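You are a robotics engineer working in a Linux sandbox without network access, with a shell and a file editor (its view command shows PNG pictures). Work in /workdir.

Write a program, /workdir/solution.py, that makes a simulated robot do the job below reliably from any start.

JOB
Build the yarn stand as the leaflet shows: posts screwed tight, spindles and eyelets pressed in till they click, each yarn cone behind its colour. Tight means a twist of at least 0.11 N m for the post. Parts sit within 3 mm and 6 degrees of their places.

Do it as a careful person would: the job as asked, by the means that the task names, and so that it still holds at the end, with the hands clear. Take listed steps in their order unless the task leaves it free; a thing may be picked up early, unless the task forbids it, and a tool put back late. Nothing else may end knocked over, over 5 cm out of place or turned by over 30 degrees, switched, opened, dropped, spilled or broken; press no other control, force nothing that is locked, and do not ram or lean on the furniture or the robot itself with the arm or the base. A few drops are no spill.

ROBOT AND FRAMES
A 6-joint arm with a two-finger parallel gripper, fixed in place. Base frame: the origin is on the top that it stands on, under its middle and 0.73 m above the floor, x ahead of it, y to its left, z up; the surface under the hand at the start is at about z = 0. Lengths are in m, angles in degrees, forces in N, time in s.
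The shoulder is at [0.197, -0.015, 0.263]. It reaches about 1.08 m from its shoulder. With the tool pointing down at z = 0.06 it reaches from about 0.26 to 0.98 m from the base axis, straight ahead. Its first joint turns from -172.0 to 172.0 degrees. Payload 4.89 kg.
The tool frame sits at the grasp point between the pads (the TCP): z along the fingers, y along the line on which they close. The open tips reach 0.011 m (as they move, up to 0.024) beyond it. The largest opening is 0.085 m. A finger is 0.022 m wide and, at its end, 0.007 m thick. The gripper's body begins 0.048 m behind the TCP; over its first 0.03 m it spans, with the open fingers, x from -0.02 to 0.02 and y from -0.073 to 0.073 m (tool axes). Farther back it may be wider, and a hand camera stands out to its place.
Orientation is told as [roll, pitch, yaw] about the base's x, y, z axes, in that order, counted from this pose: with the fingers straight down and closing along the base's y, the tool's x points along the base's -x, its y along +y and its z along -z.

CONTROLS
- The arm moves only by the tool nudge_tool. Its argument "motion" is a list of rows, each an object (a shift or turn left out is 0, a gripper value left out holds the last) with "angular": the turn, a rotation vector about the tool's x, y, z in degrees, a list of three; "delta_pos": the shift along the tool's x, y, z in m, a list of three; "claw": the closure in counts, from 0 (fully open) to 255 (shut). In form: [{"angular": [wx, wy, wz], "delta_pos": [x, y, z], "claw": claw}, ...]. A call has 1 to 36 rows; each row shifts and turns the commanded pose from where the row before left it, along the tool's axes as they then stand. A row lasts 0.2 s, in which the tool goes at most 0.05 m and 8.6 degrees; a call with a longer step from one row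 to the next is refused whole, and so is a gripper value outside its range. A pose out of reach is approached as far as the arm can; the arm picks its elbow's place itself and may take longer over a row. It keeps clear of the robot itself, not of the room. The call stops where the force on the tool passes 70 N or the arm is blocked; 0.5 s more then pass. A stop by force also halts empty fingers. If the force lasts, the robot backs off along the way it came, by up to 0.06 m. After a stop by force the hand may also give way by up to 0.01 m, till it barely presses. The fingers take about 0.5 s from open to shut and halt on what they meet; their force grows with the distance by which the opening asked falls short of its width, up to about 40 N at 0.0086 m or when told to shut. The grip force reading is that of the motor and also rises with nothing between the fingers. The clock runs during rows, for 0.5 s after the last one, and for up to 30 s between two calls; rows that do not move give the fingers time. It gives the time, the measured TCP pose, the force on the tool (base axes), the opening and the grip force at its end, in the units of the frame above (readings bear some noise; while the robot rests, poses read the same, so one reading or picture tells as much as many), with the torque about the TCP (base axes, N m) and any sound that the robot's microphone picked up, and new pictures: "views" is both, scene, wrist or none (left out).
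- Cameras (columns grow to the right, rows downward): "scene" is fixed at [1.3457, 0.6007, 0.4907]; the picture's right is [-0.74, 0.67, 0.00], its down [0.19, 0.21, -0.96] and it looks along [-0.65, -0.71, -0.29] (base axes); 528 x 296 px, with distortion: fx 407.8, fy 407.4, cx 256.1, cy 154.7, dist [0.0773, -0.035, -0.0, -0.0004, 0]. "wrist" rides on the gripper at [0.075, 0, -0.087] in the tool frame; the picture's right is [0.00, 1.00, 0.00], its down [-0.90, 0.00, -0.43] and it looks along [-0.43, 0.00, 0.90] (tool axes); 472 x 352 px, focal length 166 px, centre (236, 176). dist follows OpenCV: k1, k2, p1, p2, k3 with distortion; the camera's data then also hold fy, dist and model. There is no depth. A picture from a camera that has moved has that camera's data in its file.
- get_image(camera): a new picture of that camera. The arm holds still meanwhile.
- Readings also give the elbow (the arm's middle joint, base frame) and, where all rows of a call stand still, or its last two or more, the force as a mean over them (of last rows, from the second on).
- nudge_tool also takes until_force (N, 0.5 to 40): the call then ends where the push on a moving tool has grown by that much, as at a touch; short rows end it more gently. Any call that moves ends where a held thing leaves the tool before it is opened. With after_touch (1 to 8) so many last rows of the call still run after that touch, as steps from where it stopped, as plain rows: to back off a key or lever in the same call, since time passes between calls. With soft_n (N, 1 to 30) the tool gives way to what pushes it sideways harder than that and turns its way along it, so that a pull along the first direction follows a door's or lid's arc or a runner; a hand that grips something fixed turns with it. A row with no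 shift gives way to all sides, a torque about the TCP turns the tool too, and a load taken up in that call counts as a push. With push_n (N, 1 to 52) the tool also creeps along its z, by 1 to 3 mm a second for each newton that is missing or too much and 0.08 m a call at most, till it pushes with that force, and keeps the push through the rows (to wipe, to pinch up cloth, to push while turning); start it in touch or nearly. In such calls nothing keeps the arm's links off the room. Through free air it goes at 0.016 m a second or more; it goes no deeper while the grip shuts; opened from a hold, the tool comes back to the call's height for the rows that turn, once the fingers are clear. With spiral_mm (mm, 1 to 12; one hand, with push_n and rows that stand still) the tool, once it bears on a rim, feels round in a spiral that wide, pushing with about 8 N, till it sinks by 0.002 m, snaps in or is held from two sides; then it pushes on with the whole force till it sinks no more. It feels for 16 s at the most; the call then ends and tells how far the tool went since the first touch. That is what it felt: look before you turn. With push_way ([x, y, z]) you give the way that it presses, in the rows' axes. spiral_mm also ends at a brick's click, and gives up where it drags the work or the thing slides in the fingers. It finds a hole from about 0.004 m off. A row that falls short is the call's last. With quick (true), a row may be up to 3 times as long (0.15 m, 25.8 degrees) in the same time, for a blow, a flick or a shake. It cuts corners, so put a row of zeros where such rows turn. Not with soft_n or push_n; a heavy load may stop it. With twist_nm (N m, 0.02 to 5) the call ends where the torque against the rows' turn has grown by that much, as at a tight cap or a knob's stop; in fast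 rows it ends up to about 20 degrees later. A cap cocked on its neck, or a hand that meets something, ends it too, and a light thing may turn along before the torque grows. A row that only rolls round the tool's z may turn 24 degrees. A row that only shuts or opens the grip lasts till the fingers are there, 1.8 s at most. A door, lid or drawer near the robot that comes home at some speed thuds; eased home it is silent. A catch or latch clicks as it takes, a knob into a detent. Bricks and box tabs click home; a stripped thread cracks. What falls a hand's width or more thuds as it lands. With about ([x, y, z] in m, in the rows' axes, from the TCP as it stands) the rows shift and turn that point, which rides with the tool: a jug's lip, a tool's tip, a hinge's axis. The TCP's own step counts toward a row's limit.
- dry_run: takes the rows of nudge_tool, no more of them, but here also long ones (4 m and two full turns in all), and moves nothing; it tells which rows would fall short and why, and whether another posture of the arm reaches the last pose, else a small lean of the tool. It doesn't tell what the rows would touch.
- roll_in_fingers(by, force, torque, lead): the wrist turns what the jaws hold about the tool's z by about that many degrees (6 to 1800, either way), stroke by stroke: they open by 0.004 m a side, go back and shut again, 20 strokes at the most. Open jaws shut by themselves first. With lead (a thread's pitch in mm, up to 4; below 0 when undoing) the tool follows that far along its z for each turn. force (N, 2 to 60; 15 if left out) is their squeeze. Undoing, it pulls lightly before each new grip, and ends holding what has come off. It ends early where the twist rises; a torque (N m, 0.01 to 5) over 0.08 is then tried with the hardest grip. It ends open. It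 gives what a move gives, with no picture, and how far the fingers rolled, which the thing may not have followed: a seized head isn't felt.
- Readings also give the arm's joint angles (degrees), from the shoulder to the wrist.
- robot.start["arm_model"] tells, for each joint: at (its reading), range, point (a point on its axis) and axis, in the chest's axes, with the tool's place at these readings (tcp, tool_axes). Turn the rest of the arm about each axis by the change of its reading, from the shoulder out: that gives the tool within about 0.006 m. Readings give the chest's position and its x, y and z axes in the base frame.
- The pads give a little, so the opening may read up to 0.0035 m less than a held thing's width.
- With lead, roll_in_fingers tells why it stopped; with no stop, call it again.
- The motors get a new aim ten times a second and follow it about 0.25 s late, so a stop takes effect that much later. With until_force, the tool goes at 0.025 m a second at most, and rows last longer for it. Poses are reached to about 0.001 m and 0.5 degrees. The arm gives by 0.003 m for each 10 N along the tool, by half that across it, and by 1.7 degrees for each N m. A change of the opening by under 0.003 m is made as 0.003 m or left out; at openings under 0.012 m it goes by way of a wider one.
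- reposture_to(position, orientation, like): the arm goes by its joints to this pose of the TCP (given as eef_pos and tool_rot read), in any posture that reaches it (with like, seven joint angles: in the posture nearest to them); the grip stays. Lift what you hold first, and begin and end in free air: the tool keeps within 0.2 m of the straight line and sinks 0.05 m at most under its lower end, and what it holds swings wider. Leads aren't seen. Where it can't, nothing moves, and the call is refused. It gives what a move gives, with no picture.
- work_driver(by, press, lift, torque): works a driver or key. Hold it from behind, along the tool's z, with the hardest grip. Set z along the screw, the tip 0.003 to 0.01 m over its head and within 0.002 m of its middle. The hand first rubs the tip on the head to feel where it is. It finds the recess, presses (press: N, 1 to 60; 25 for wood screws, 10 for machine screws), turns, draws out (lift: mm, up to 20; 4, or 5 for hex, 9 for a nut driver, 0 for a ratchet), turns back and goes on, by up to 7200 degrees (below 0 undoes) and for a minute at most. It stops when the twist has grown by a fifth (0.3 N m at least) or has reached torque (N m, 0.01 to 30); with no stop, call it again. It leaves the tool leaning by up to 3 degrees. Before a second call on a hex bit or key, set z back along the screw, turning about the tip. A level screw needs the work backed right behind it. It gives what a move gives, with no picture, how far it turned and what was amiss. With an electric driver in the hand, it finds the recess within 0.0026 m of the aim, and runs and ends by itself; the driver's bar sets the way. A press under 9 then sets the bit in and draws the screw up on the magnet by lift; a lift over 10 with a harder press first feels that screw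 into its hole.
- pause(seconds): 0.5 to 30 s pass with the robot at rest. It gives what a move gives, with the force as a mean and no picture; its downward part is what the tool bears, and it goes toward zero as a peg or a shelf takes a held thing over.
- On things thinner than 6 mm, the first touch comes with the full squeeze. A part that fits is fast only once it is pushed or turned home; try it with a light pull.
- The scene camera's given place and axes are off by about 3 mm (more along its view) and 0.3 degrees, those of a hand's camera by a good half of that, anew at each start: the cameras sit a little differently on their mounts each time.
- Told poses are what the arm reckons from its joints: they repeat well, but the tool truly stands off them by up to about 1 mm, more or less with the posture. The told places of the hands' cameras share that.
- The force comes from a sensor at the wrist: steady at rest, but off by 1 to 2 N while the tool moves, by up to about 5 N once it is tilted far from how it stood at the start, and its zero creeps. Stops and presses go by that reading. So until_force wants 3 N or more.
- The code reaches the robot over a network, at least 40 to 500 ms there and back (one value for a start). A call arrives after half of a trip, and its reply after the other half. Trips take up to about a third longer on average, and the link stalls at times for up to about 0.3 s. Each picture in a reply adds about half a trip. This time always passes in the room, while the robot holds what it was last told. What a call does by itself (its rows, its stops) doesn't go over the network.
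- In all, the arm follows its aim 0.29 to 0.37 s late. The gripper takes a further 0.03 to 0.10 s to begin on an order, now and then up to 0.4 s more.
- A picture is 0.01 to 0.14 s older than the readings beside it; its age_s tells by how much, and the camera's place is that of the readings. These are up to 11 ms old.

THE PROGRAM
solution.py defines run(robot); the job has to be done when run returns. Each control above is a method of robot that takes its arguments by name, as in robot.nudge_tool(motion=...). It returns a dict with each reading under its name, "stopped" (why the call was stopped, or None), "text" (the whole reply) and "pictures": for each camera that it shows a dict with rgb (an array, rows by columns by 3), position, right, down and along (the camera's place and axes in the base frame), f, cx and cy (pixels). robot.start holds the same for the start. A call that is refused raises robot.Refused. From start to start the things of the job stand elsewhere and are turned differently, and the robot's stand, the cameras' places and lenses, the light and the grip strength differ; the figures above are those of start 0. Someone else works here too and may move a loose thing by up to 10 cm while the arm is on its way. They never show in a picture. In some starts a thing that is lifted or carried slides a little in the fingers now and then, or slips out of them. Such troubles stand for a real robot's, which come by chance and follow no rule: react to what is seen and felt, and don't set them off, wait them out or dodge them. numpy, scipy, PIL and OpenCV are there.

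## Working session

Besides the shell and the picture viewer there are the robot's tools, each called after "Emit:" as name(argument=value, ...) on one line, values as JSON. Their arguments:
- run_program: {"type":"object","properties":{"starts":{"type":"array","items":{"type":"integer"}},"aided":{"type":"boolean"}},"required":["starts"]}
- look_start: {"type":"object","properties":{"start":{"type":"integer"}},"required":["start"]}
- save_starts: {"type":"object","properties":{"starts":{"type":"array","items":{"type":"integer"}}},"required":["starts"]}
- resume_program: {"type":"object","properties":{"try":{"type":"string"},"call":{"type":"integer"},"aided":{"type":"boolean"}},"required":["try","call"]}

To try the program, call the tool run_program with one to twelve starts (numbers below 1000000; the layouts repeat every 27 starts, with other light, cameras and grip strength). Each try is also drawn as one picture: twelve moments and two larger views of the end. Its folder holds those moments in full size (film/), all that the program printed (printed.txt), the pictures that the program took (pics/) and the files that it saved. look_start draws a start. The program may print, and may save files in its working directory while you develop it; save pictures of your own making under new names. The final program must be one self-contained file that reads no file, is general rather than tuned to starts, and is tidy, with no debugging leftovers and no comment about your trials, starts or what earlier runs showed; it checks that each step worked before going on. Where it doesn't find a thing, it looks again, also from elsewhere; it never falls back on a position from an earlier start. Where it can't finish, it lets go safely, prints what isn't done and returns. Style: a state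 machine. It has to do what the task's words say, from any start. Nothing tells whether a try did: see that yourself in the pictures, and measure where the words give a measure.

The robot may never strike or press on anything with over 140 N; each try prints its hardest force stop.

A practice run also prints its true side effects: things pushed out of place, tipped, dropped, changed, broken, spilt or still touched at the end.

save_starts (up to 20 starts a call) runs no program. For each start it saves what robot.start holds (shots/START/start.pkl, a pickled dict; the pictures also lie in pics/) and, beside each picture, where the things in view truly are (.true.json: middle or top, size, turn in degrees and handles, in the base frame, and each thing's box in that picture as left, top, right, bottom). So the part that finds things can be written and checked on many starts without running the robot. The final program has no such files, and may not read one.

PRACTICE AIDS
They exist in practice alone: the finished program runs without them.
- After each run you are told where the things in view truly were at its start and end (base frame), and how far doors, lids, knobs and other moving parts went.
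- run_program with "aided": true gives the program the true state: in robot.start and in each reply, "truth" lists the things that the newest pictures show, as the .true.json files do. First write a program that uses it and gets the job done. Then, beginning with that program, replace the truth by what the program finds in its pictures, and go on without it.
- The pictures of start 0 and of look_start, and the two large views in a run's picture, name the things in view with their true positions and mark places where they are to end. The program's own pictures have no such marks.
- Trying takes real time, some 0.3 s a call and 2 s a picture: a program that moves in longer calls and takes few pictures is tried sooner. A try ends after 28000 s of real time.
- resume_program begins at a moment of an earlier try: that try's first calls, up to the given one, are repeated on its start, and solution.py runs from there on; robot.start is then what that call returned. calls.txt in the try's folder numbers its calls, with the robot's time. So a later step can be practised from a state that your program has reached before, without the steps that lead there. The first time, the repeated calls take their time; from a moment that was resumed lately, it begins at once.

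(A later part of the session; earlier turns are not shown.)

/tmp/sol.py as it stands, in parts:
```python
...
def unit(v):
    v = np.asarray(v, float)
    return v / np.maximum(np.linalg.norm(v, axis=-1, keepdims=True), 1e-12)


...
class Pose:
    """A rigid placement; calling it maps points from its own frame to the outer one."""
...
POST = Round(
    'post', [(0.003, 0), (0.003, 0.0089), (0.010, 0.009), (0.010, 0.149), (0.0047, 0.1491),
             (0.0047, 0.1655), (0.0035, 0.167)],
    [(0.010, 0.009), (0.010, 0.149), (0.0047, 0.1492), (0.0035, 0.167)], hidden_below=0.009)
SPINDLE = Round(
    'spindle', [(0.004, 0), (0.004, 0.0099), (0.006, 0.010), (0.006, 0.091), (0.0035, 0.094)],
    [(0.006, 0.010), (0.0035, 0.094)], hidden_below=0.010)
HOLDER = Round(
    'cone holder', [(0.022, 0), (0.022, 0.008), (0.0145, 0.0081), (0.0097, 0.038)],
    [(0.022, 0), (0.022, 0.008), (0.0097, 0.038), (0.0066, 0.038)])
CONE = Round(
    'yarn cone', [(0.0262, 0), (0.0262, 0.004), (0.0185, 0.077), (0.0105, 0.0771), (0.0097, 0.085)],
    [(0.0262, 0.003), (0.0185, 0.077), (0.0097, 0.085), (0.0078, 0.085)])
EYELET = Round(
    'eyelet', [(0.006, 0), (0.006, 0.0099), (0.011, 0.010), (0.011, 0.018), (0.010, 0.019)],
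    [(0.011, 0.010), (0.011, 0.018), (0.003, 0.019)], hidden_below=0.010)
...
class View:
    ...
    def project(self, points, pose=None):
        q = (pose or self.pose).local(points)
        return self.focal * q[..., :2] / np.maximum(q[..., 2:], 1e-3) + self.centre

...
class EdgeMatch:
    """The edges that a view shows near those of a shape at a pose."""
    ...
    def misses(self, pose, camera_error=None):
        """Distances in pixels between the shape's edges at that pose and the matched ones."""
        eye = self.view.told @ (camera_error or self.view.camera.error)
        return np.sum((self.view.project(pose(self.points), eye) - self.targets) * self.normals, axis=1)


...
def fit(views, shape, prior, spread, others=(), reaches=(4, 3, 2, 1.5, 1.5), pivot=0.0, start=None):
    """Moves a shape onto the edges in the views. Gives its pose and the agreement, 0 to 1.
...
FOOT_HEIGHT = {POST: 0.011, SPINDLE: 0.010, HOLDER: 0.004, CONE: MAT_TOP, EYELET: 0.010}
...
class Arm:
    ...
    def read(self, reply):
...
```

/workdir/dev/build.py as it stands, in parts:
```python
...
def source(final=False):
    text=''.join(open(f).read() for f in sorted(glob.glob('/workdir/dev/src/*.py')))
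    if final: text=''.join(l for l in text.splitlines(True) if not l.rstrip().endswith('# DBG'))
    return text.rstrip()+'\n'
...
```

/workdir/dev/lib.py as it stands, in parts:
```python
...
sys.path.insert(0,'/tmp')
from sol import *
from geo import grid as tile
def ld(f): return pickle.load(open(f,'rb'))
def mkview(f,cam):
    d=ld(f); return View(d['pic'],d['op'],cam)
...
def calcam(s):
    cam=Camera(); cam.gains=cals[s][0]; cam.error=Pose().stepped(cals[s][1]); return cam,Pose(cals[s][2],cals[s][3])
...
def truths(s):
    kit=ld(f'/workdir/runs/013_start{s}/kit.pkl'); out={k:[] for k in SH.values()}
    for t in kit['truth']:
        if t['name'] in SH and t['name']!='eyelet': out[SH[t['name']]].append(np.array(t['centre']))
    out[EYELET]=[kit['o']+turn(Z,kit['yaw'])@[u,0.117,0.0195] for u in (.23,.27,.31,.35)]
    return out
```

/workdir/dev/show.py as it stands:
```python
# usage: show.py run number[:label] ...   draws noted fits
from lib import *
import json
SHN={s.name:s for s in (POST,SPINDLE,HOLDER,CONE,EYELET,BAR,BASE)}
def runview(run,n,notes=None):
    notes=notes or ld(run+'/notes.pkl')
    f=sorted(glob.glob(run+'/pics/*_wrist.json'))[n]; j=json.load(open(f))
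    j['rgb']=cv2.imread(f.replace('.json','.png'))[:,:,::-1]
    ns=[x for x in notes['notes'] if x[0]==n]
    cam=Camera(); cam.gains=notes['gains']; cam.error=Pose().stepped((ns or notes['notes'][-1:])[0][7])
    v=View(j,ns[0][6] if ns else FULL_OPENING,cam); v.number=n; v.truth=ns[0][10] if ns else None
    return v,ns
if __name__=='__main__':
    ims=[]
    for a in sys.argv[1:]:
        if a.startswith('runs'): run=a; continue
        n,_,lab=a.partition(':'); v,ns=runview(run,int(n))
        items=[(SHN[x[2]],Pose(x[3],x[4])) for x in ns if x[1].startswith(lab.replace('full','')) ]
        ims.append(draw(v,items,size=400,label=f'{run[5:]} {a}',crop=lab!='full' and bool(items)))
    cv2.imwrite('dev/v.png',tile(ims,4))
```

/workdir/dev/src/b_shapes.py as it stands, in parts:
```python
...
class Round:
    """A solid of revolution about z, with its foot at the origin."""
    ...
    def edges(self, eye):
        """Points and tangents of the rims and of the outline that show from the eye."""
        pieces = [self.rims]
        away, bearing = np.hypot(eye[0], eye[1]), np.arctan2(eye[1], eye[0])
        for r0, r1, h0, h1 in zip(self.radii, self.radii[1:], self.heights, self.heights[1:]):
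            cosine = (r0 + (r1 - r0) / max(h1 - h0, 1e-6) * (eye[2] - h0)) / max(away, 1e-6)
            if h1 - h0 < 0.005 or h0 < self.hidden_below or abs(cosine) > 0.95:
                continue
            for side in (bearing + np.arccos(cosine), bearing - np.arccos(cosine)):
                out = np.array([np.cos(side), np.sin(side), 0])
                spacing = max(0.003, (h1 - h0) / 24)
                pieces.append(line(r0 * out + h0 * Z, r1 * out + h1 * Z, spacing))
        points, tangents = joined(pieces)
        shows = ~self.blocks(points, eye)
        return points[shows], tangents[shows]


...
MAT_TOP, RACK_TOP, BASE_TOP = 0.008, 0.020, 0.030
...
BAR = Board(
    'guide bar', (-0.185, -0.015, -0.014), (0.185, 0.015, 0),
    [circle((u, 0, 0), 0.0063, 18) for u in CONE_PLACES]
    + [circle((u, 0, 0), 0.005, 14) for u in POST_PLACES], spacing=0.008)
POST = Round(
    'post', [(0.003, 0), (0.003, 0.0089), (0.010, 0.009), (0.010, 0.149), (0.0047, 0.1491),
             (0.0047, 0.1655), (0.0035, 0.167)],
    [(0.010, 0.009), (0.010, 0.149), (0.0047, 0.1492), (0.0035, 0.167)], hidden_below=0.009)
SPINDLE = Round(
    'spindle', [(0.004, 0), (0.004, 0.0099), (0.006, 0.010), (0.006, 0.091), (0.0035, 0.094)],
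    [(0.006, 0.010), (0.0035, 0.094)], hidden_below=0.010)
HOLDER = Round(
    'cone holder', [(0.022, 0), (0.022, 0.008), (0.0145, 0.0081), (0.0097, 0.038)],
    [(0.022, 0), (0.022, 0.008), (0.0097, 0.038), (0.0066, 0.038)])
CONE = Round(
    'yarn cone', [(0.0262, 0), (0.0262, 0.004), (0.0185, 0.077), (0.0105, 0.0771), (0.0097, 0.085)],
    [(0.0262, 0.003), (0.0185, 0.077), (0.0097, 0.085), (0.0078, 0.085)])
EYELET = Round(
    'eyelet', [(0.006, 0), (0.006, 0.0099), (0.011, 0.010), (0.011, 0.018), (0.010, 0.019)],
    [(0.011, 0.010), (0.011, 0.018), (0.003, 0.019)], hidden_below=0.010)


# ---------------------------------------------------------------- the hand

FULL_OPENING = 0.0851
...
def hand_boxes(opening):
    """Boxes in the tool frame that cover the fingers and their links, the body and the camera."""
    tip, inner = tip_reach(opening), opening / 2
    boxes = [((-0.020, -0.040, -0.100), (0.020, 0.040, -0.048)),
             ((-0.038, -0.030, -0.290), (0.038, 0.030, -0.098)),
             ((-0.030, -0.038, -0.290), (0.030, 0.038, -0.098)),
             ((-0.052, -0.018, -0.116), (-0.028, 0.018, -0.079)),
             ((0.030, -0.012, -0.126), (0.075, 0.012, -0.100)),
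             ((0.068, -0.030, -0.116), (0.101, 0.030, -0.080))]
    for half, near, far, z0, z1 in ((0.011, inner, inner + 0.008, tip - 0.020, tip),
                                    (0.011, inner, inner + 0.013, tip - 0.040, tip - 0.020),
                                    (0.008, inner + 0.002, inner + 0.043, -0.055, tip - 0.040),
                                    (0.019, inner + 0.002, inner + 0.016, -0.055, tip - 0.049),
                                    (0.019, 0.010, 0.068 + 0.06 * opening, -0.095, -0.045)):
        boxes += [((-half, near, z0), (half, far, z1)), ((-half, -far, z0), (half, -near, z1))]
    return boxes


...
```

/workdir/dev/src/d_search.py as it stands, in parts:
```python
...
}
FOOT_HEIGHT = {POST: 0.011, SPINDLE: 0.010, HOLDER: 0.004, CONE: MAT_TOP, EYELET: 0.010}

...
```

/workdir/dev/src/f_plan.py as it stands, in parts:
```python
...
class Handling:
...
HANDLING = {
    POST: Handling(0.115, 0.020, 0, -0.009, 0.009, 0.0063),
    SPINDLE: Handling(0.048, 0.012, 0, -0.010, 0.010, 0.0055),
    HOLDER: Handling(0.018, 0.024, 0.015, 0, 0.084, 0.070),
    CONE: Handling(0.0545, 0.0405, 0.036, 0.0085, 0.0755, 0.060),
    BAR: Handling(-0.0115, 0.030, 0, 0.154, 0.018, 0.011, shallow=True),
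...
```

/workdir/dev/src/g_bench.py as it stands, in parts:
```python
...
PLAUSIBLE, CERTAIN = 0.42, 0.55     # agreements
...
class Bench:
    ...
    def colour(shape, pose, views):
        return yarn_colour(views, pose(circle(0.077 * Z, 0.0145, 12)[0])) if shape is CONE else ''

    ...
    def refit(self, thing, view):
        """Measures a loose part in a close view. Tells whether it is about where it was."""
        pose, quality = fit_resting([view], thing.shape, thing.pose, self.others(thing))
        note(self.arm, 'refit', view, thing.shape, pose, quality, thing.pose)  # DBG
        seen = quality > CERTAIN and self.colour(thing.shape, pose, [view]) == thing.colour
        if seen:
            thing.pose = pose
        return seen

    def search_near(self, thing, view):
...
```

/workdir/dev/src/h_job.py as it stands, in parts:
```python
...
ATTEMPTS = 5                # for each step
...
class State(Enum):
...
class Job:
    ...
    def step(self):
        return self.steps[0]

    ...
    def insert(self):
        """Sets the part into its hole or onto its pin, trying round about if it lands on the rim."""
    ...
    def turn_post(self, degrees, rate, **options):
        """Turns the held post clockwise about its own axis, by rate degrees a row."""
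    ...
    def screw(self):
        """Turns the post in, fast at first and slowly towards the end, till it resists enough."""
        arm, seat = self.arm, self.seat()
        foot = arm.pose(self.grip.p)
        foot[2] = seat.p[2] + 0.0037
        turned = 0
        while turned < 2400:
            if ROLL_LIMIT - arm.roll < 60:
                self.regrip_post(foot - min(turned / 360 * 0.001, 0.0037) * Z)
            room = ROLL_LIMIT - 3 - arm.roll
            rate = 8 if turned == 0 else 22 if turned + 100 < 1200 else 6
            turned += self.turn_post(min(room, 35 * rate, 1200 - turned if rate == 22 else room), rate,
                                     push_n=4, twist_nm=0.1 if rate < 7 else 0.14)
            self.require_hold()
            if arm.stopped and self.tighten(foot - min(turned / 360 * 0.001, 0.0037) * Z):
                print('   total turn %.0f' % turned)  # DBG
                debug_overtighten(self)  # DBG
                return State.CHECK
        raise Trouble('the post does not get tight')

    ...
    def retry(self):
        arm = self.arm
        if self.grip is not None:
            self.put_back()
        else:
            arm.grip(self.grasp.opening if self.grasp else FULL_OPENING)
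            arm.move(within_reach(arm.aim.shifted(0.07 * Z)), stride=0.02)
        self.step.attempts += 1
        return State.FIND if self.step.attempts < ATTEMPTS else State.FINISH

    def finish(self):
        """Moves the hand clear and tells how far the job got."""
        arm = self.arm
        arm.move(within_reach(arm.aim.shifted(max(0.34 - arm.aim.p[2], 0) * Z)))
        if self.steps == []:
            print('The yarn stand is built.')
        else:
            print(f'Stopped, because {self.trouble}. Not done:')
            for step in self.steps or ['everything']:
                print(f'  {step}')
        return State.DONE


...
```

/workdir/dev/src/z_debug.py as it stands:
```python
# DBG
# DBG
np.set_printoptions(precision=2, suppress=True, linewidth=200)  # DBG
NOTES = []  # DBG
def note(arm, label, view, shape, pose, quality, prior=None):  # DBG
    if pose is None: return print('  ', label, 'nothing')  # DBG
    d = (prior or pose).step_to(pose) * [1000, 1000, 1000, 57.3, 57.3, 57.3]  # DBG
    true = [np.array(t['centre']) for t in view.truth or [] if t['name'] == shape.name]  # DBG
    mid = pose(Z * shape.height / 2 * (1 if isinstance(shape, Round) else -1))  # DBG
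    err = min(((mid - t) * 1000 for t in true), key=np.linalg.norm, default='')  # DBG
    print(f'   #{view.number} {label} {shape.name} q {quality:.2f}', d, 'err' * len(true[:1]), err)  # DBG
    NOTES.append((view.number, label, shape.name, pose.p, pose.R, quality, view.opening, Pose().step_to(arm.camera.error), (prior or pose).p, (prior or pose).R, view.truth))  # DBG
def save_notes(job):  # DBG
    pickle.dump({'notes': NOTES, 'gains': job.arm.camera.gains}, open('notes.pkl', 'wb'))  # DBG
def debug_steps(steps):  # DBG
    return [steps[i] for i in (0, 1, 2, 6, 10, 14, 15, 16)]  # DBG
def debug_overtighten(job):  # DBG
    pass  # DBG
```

View /workdir/dev/v.png

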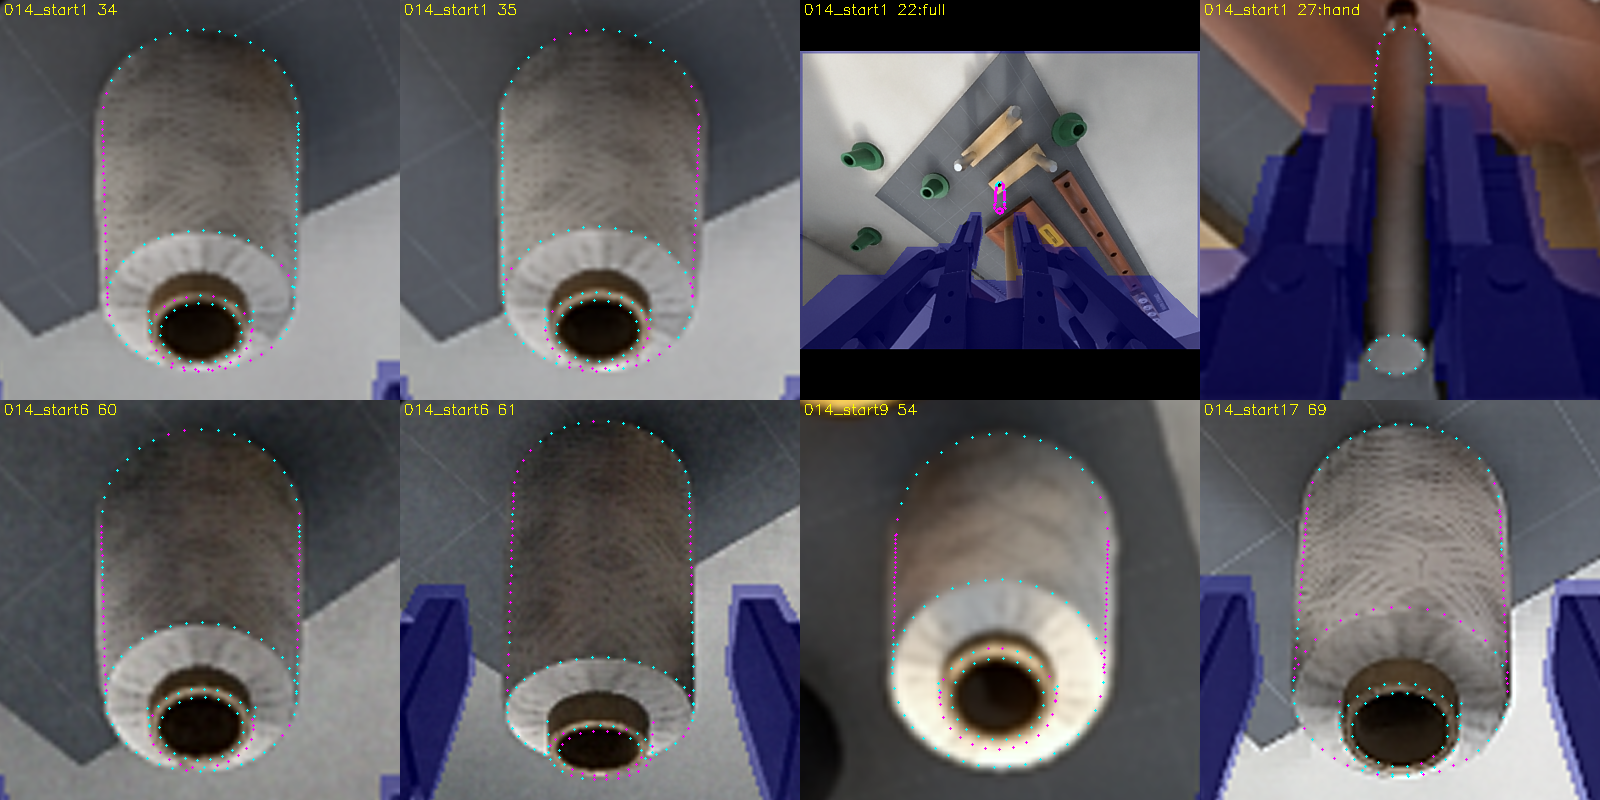

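```bash
cd /workdir && cat > dev/t_shape.py <<'EOF'
from show import *
def samples(sh,runs):
    out=[]
    for run in runs:
        N=ld(run+'/notes.pkl'); ns=[x for x in N['notes'] if x[2]==sh.name and x[5]>0.4 and x[1] in ('refit','hand','check','built in')]
        for x in ns[:: max(1,len(ns)//10)]: out.append((runview(run,x[0],N)[0],Pose(x[3],x[4])))
    if sh in (CONE,EYELET,SPINDLE):
        for s in (1,4,5,6,9,17,18,20):
            cam,b=calcam(s)
            for n in {CONE:('cone1','eye'),EYELET:('eye','cone1'),SPINDLE:('sp0','sp1')}[sh]:
                v=mkview(f'runs/013_start{s}/{n}.pkl',cam)
                for x in truths(s)[sh]:
                    p,q=fit([v],sh,Pose([*x[:2],FOOT_HEIGHT[sh]]),(0.002,0.002,0,0,0,0))
                    if q>0.45: out.append((v,p))
    return out
def refine(sh,S):
    # groups: each rim (dr,dh), outline knots (dr)
    rims=sorted({(round(np.hypot(*p[:2]),5),round(p[2],5)) for p in sh.rims[0]})
    segs=[(h0,h1) for h0,h1 in zip(sh.heights,sh.heights[1:]) if h1-h0>=0.005 and h0>=sh.hidden_below]
    n=2*len(rims)+3*len(segs); A=np.eye(n)/0.001**2*0.3; b=np.zeros(n); cnt=np.zeros(n); hit=np.zeros(n)
    for v,pose in S:
        m=EdgeMatch(v,sh,pose,(),2.5); P=m.points
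        if len(P)<10: continue
        e=m.misses(pose); rad=unit(P*[1,1,0]); base=v.project(pose(P))
        d=lambda D: np.sum((v.project(pose(P+1e-4*D))-base)*m.normals,1)/1e-4
        dr,dh=d(rad),d(Z); J=np.zeros((len(P),n)); r=np.hypot(P[:,0],P[:,1]); used=np.zeros(len(P),bool)
        for i,(rr,hh) in enumerate(rims):
            k=(abs(r-rr)<2e-5)&(abs(P[:,2]-hh)<2e-5); J[k,2*i]=dr[k]; J[k,2*i+1]=dh[k]; used|=k; cnt[2*i]+=k.sum(); hit[2*i]+=m.weights[k].sum()
        for i,(h0,h1) in enumerate(segs):
            k=~used&(P[:,2]>=h0)&(P[:,2]<=h1); t=(P[k,2]-h0)/(h1-h0); o=2*len(rims)+3*i
            J[k,o]=dr[k]*np.maximum(1-2*t,0); J[k,o+1]=dr[k]*(1-abs(2*t-1)); J[k,o+2]=dr[k]*np.maximum(2*t-1,0)
        Jp=np.stack([d(X),d(Y),d(Z)],1); w=m.weights/(1+(e/1.2)**2)
        H=np.linalg.inv(Jp.T@(w[:,None]*Jp)+np.diag(1/np.array([.003,.003,.0003])**2)); C=J.T@(w[:,None]*Jp)
        A+=J.T@(w[:,None]*J)-C@H@C.T; b+=-J.T@(w*e)+C@H@(Jp.T@(w*e))
    x=np.linalg.solve(A,b)*1000
    print(sh.name,len(S),'mean q %.3f'%np.mean([fit([v],sh,p,(.002,.002,.0003,0,0,0),reaches=(2,1.5))[1] for v,p in S]))
    for i,(rr,hh) in enumerate(rims): print('   rim',rr,hh,'dr %.2f dh %.2f  w %.2f'%(x[2*i],x[2*i+1],hit[2*i]/max(cnt[2*i],1)))
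    for i,s in enumerate(segs): print('   seg',s,x[2*len(rims)+3*i:][:3])
if __name__=='__main__':
    runs=sorted(glob.glob(sys.argv[1]))
    for sh in (POST,SPINDLE,HOLDER,CONE,EYELET):
        if len(sys.argv)<3 or sh.name in sys.argv[2:]: refine(sh,samples(sh,runs))
EOF
python dev/t_shape.py 'runs/014*'
```

```text
post 42 mean q 0.754
   rim 0.0035 0.167 dr 0.06 dh -0.44  w 0.97
   rim 0.0047 0.1492 dr 0.18 dh -0.53  w 0.84
   rim 0.01 0.009 dr 0.31 dh -0.87  w 0.95
   rim 0.01 0.149 dr -0.07 dh -1.06  w 0.98
   seg (np.float64(0.009), np.float64(0.149)) [0.2635 0.2764 0.0363]
   seg (np.float64(0.1491), np.float64(0.1655)) [0.0812 0.1119 0.0855]
spindle 82 mean q 0.712
   rim 0.0035 0.094 dr 0.06 dh 0.08  w 0.91
   rim 0.006 0.01 dr -0.17 dh 0.87  w 0.85
   seg (np.float64(0.01), np.float64(0.091)) [-0.1239 -0.0919 -0.0407]
cone holder 20 mean q 0.725
   rim 0.0066 0.038 dr 0.00 dh 0.13  w 0.96
   rim 0.0097 0.038 dr 0.11 dh 0.33  w 0.91
   rim 0.022 0.0 dr -0.12 dh 1.15  w 1.00
   rim 0.022 0.008 dr 0.17 dh -0.10  w 0.92
   seg (np.float64(0.0), np.float64(0.008)) [-0.1019  0.0137  0.066 ]
   seg (np.float64(0.0081), np.float64(0.038)) [-1.0161 -0.5632  0.2873]
yarn cone 99 mean q 0.576
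   rim 0.0078 0.085 dr -0.03 dh -0.29  w 1.00
   rim 0.0097 0.085 dr -0.32 dh -0.51  w 0.99
   rim 0.0185 0.077 dr -0.09 dh 0.26  w 0.89
   rim 0.0262 0.003 dr 0.59 dh 2.15  w 0.94
   seg (np.float64(0.004), np.float64(0.077)) [1.0503 1.254  0.4229]
   seg (np.float64(0.0771), np.float64(0.085)) [-0.4244 -0.2912 -0.4303]
eyelet 62 mean q 0.708
   rim 0.003 0.019 dr -0.30 dh 0.40  w 1.00
   rim 0.011 0.01 dr -0.41 dh -0.06  w 0.96
   rim 0.011 0.018 dr -0.19 dh -0.25  w 0.98
   seg (np.float64(0.01), np.float64(0.018)) [-0.2476 -0.2817 -0.233 ]
```

```bash
cd /workdir && python - <<'EOF'
def sub(p,*pairs):
    p='/workdir/dev/src/'+p; s=open(p).read()
    for a,b in pairs:
        assert a in s,(p,a); s=s.replace(a,b)
    open(p,'w').write(s)
p='/workdir/dev/src/b_shapes.py'; s=open(p).read()
i=s.index("POST = Round("); j=s.index("# ---------------------------------------------------------------- the hand")
s=s[:i]+'''POST = Round(
    'post', [(0.003, 0), (0.003, 0.0085), (0.0102, 0.0086), (0.0101, 0.1485), (0.0048, 0.1486),
             (0.0048, 0.1655), (0.0035, 0.1668)],
    [(0.0102, 0.0086), (0.010, 0.1483), (0.0048, 0.1488), (0.0035, 0.1668)], hidden_below=0.0086)
SPINDLE = Round(
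    'spindle', [(0.004, 0), (0.004, 0.0109), (0.0059, 0.011), (0.0059, 0.091), (0.0035, 0.094)],
    [(0.0059, 0.011), (0.0035, 0.094)], hidden_below=0.011)
HOLDER = Round(
    'cone holder', [(0.022, 0), (0.022, 0.008), (0.0133, 0.0081), (0.0099, 0.038)],
    [(0.022, 0.001), (0.022, 0.008), (0.0098, 0.038), (0.0066, 0.038)])
CONE = Round(
    'yarn cone', [(0.0265, 0), (0.0272, 0.0045), (0.0236, 0.0405), (0.0188, 0.077), (0.0101, 0.0771),
                  (0.0094, 0.0847)],
    [(0.0272, 0.0045), (0.0185, 0.077), (0.0094, 0.0847), (0.0078, 0.0847)])
EYELET = Round(
    'eyelet', [(0.006, 0), (0.006, 0.0099), (0.0107, 0.010), (0.0107, 0.018), (0.010, 0.019)],
    [(0.0107, 0.010), (0.0107, 0.0179), (0.0027, 0.019)], hidden_below=0.010)


'''+s[j:]
open(p,'w').write(s)
sub('b_shapes.py',("spacing = max(0.003, (h1 - h0) / 24)","spacing = max(0.003, self.height / 28)"),
("""             ((-0.038, -0.030, -0.290), (0.038, 0.030, -0.098)),
             ((-0.030, -0.038, -0.290), (0.030, 0.038, -0.098)),
""","""             ((-0.038, -0.016, -0.290), (0.038, 0.016, -0.098)),
             ((-0.030, -0.030, -0.290), (0.030, 0.030, -0.098)),
             ((-0.016, -0.038, -0.290), (0.016, 0.038, -0.098)),
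"""))
sub('d_search.py',("POST: 0.011, SPINDLE: 0.010, HOLDER: 0.004, CONE: MAT_TOP, EYELET: 0.010","POST: 0.0114, SPINDLE: 0.010, HOLDER: 0.004, CONE: 0.0084, EYELET: 0.0102"))
sub('c_vision.py',("g > 108","g > 92"))
sub('f_plan.py',("SPINDLE: Handling(0.048, 0.012, 0, -0.010, 0.010, 0.0055)","SPINDLE: Handling(0.048, 0.012, 0, -0.012, 0.012, 0.0065)"),
("HOLDER: Handling(0.018, 0.024, 0.015, 0, 0.084, 0.070)","HOLDER: Handling(0.018, 0.023, 0.015, 0, 0.082, 0.070)"),
("0.0085, 0.0755, 0.060","0.0085, 0.0735, 0.060"),("-0.009, 0.009, 0.0063","-0.009, 0.009, 0.0068"))
sub('g_bench.py',("""        seen = quality > CERTAIN and self.colour(thing.shape, pose, [view]) == thing.colour
        if seen:
            thing.pose = pose
        return seen
""","""        seen = quality > (CERTAIN if thing.shape is BAR else PLAUSIBLE)
        if seen:
            thing.pose = pose
        return seen
"""))
sub('h_job.py',("""        self.step.attempts += 1
""","""        self.step.attempts += 1
        if debug_skip(self): return State.NEXT_STEP  # DBG
"""),
("""            rate = 8 if turned == 0 else 22 if turned + 100 < 1200 else 6
            turned += self.turn_post(min(room, 35 * rate, 1200 - turned if rate == 22 else room), rate,""",
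"""            rate = 8 if turned == 0 else 22 if turned + 60 < 1280 else 6
            turned += self.turn_post(min(room, 35 * rate, 1280 - turned if rate == 22 else room), rate,"""),
("""            print(f'Stopped, because""","""            print(f'Stopped, because"""))
EOF
cat > dev/sub.py <<'EOF'
def sub(p,*pairs):
    p='/workdir/dev/src/'+p; s=open(p).read()
    for a,b in pairs:
        assert a in s,(p,a); s=s.replace(a,b)
    open(p,'w').write(s)
def cut(p,a,b,new):
    p='/workdir/dev/src/'+p; s=open(p).read()
    i=s.index(a); j=s.index(b,i) if b else len(s)
    open(p,'w').write(s[:i]+new+s[j:])
EOF
python - <<'EOF'
import sys; sys.path.insert(0,'/workdir/dev')
from sub import *
cut('z_debug.py','def debug_steps',None,'''def debug_steps(steps):  # DBG
    return steps  # DBG
def debug_overtighten(job):  # DBG
    pass  # DBG
def debug_skip(job):  # DBG
    if job.step.attempts < ATTEMPTS: return False  # DBG
    bad = job.steps.pop(0)  # DBG
    print('   SKIPPED', bad)  # DBG
    gone = {POST: (BAR, EYELET), BAR: (EYELET,)}.get(bad.shape, ())  # DBG
    same = {SPINDLE: (HOLDER, CONE), HOLDER: (CONE,)}.get(bad.shape, ())  # DBG
    job.steps = [s for s in job.steps if s.shape not in gone and not (s.shape in same and s.place == bad.place)]  # DBG
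    return True  # DBG
import builtins  # DBG
def print(*a, **k):  # DBG
    with open('log.txt', 'a') as f: builtins.print(*a, **k, file=f)  # DBG
    if str(a[0] if a else '').startswith(('The yarn', 'Stopped', '   SKIP')): builtins.print(*a)  # DBG
''')
EOF
sed -i 's/^from sol import \*/from sol import *\nfrom builtins import print\nimport builtins, sol; sol.print=lambda *a,**k: builtins.print(*a,**k) if VERBOSE else None\nVERBOSE=False/' dev/lib.py
python dev/t_shape.py 'runs/014*' | grep mean; python dev/build.py; python -c "import solution"
```

```text
post 42 mean q 0.775
spindle 82 mean q 0.718
cone holder 20 mean q 0.761
yarn cone 109 mean q 0.742
eyelet 64 mean q 0.735
```

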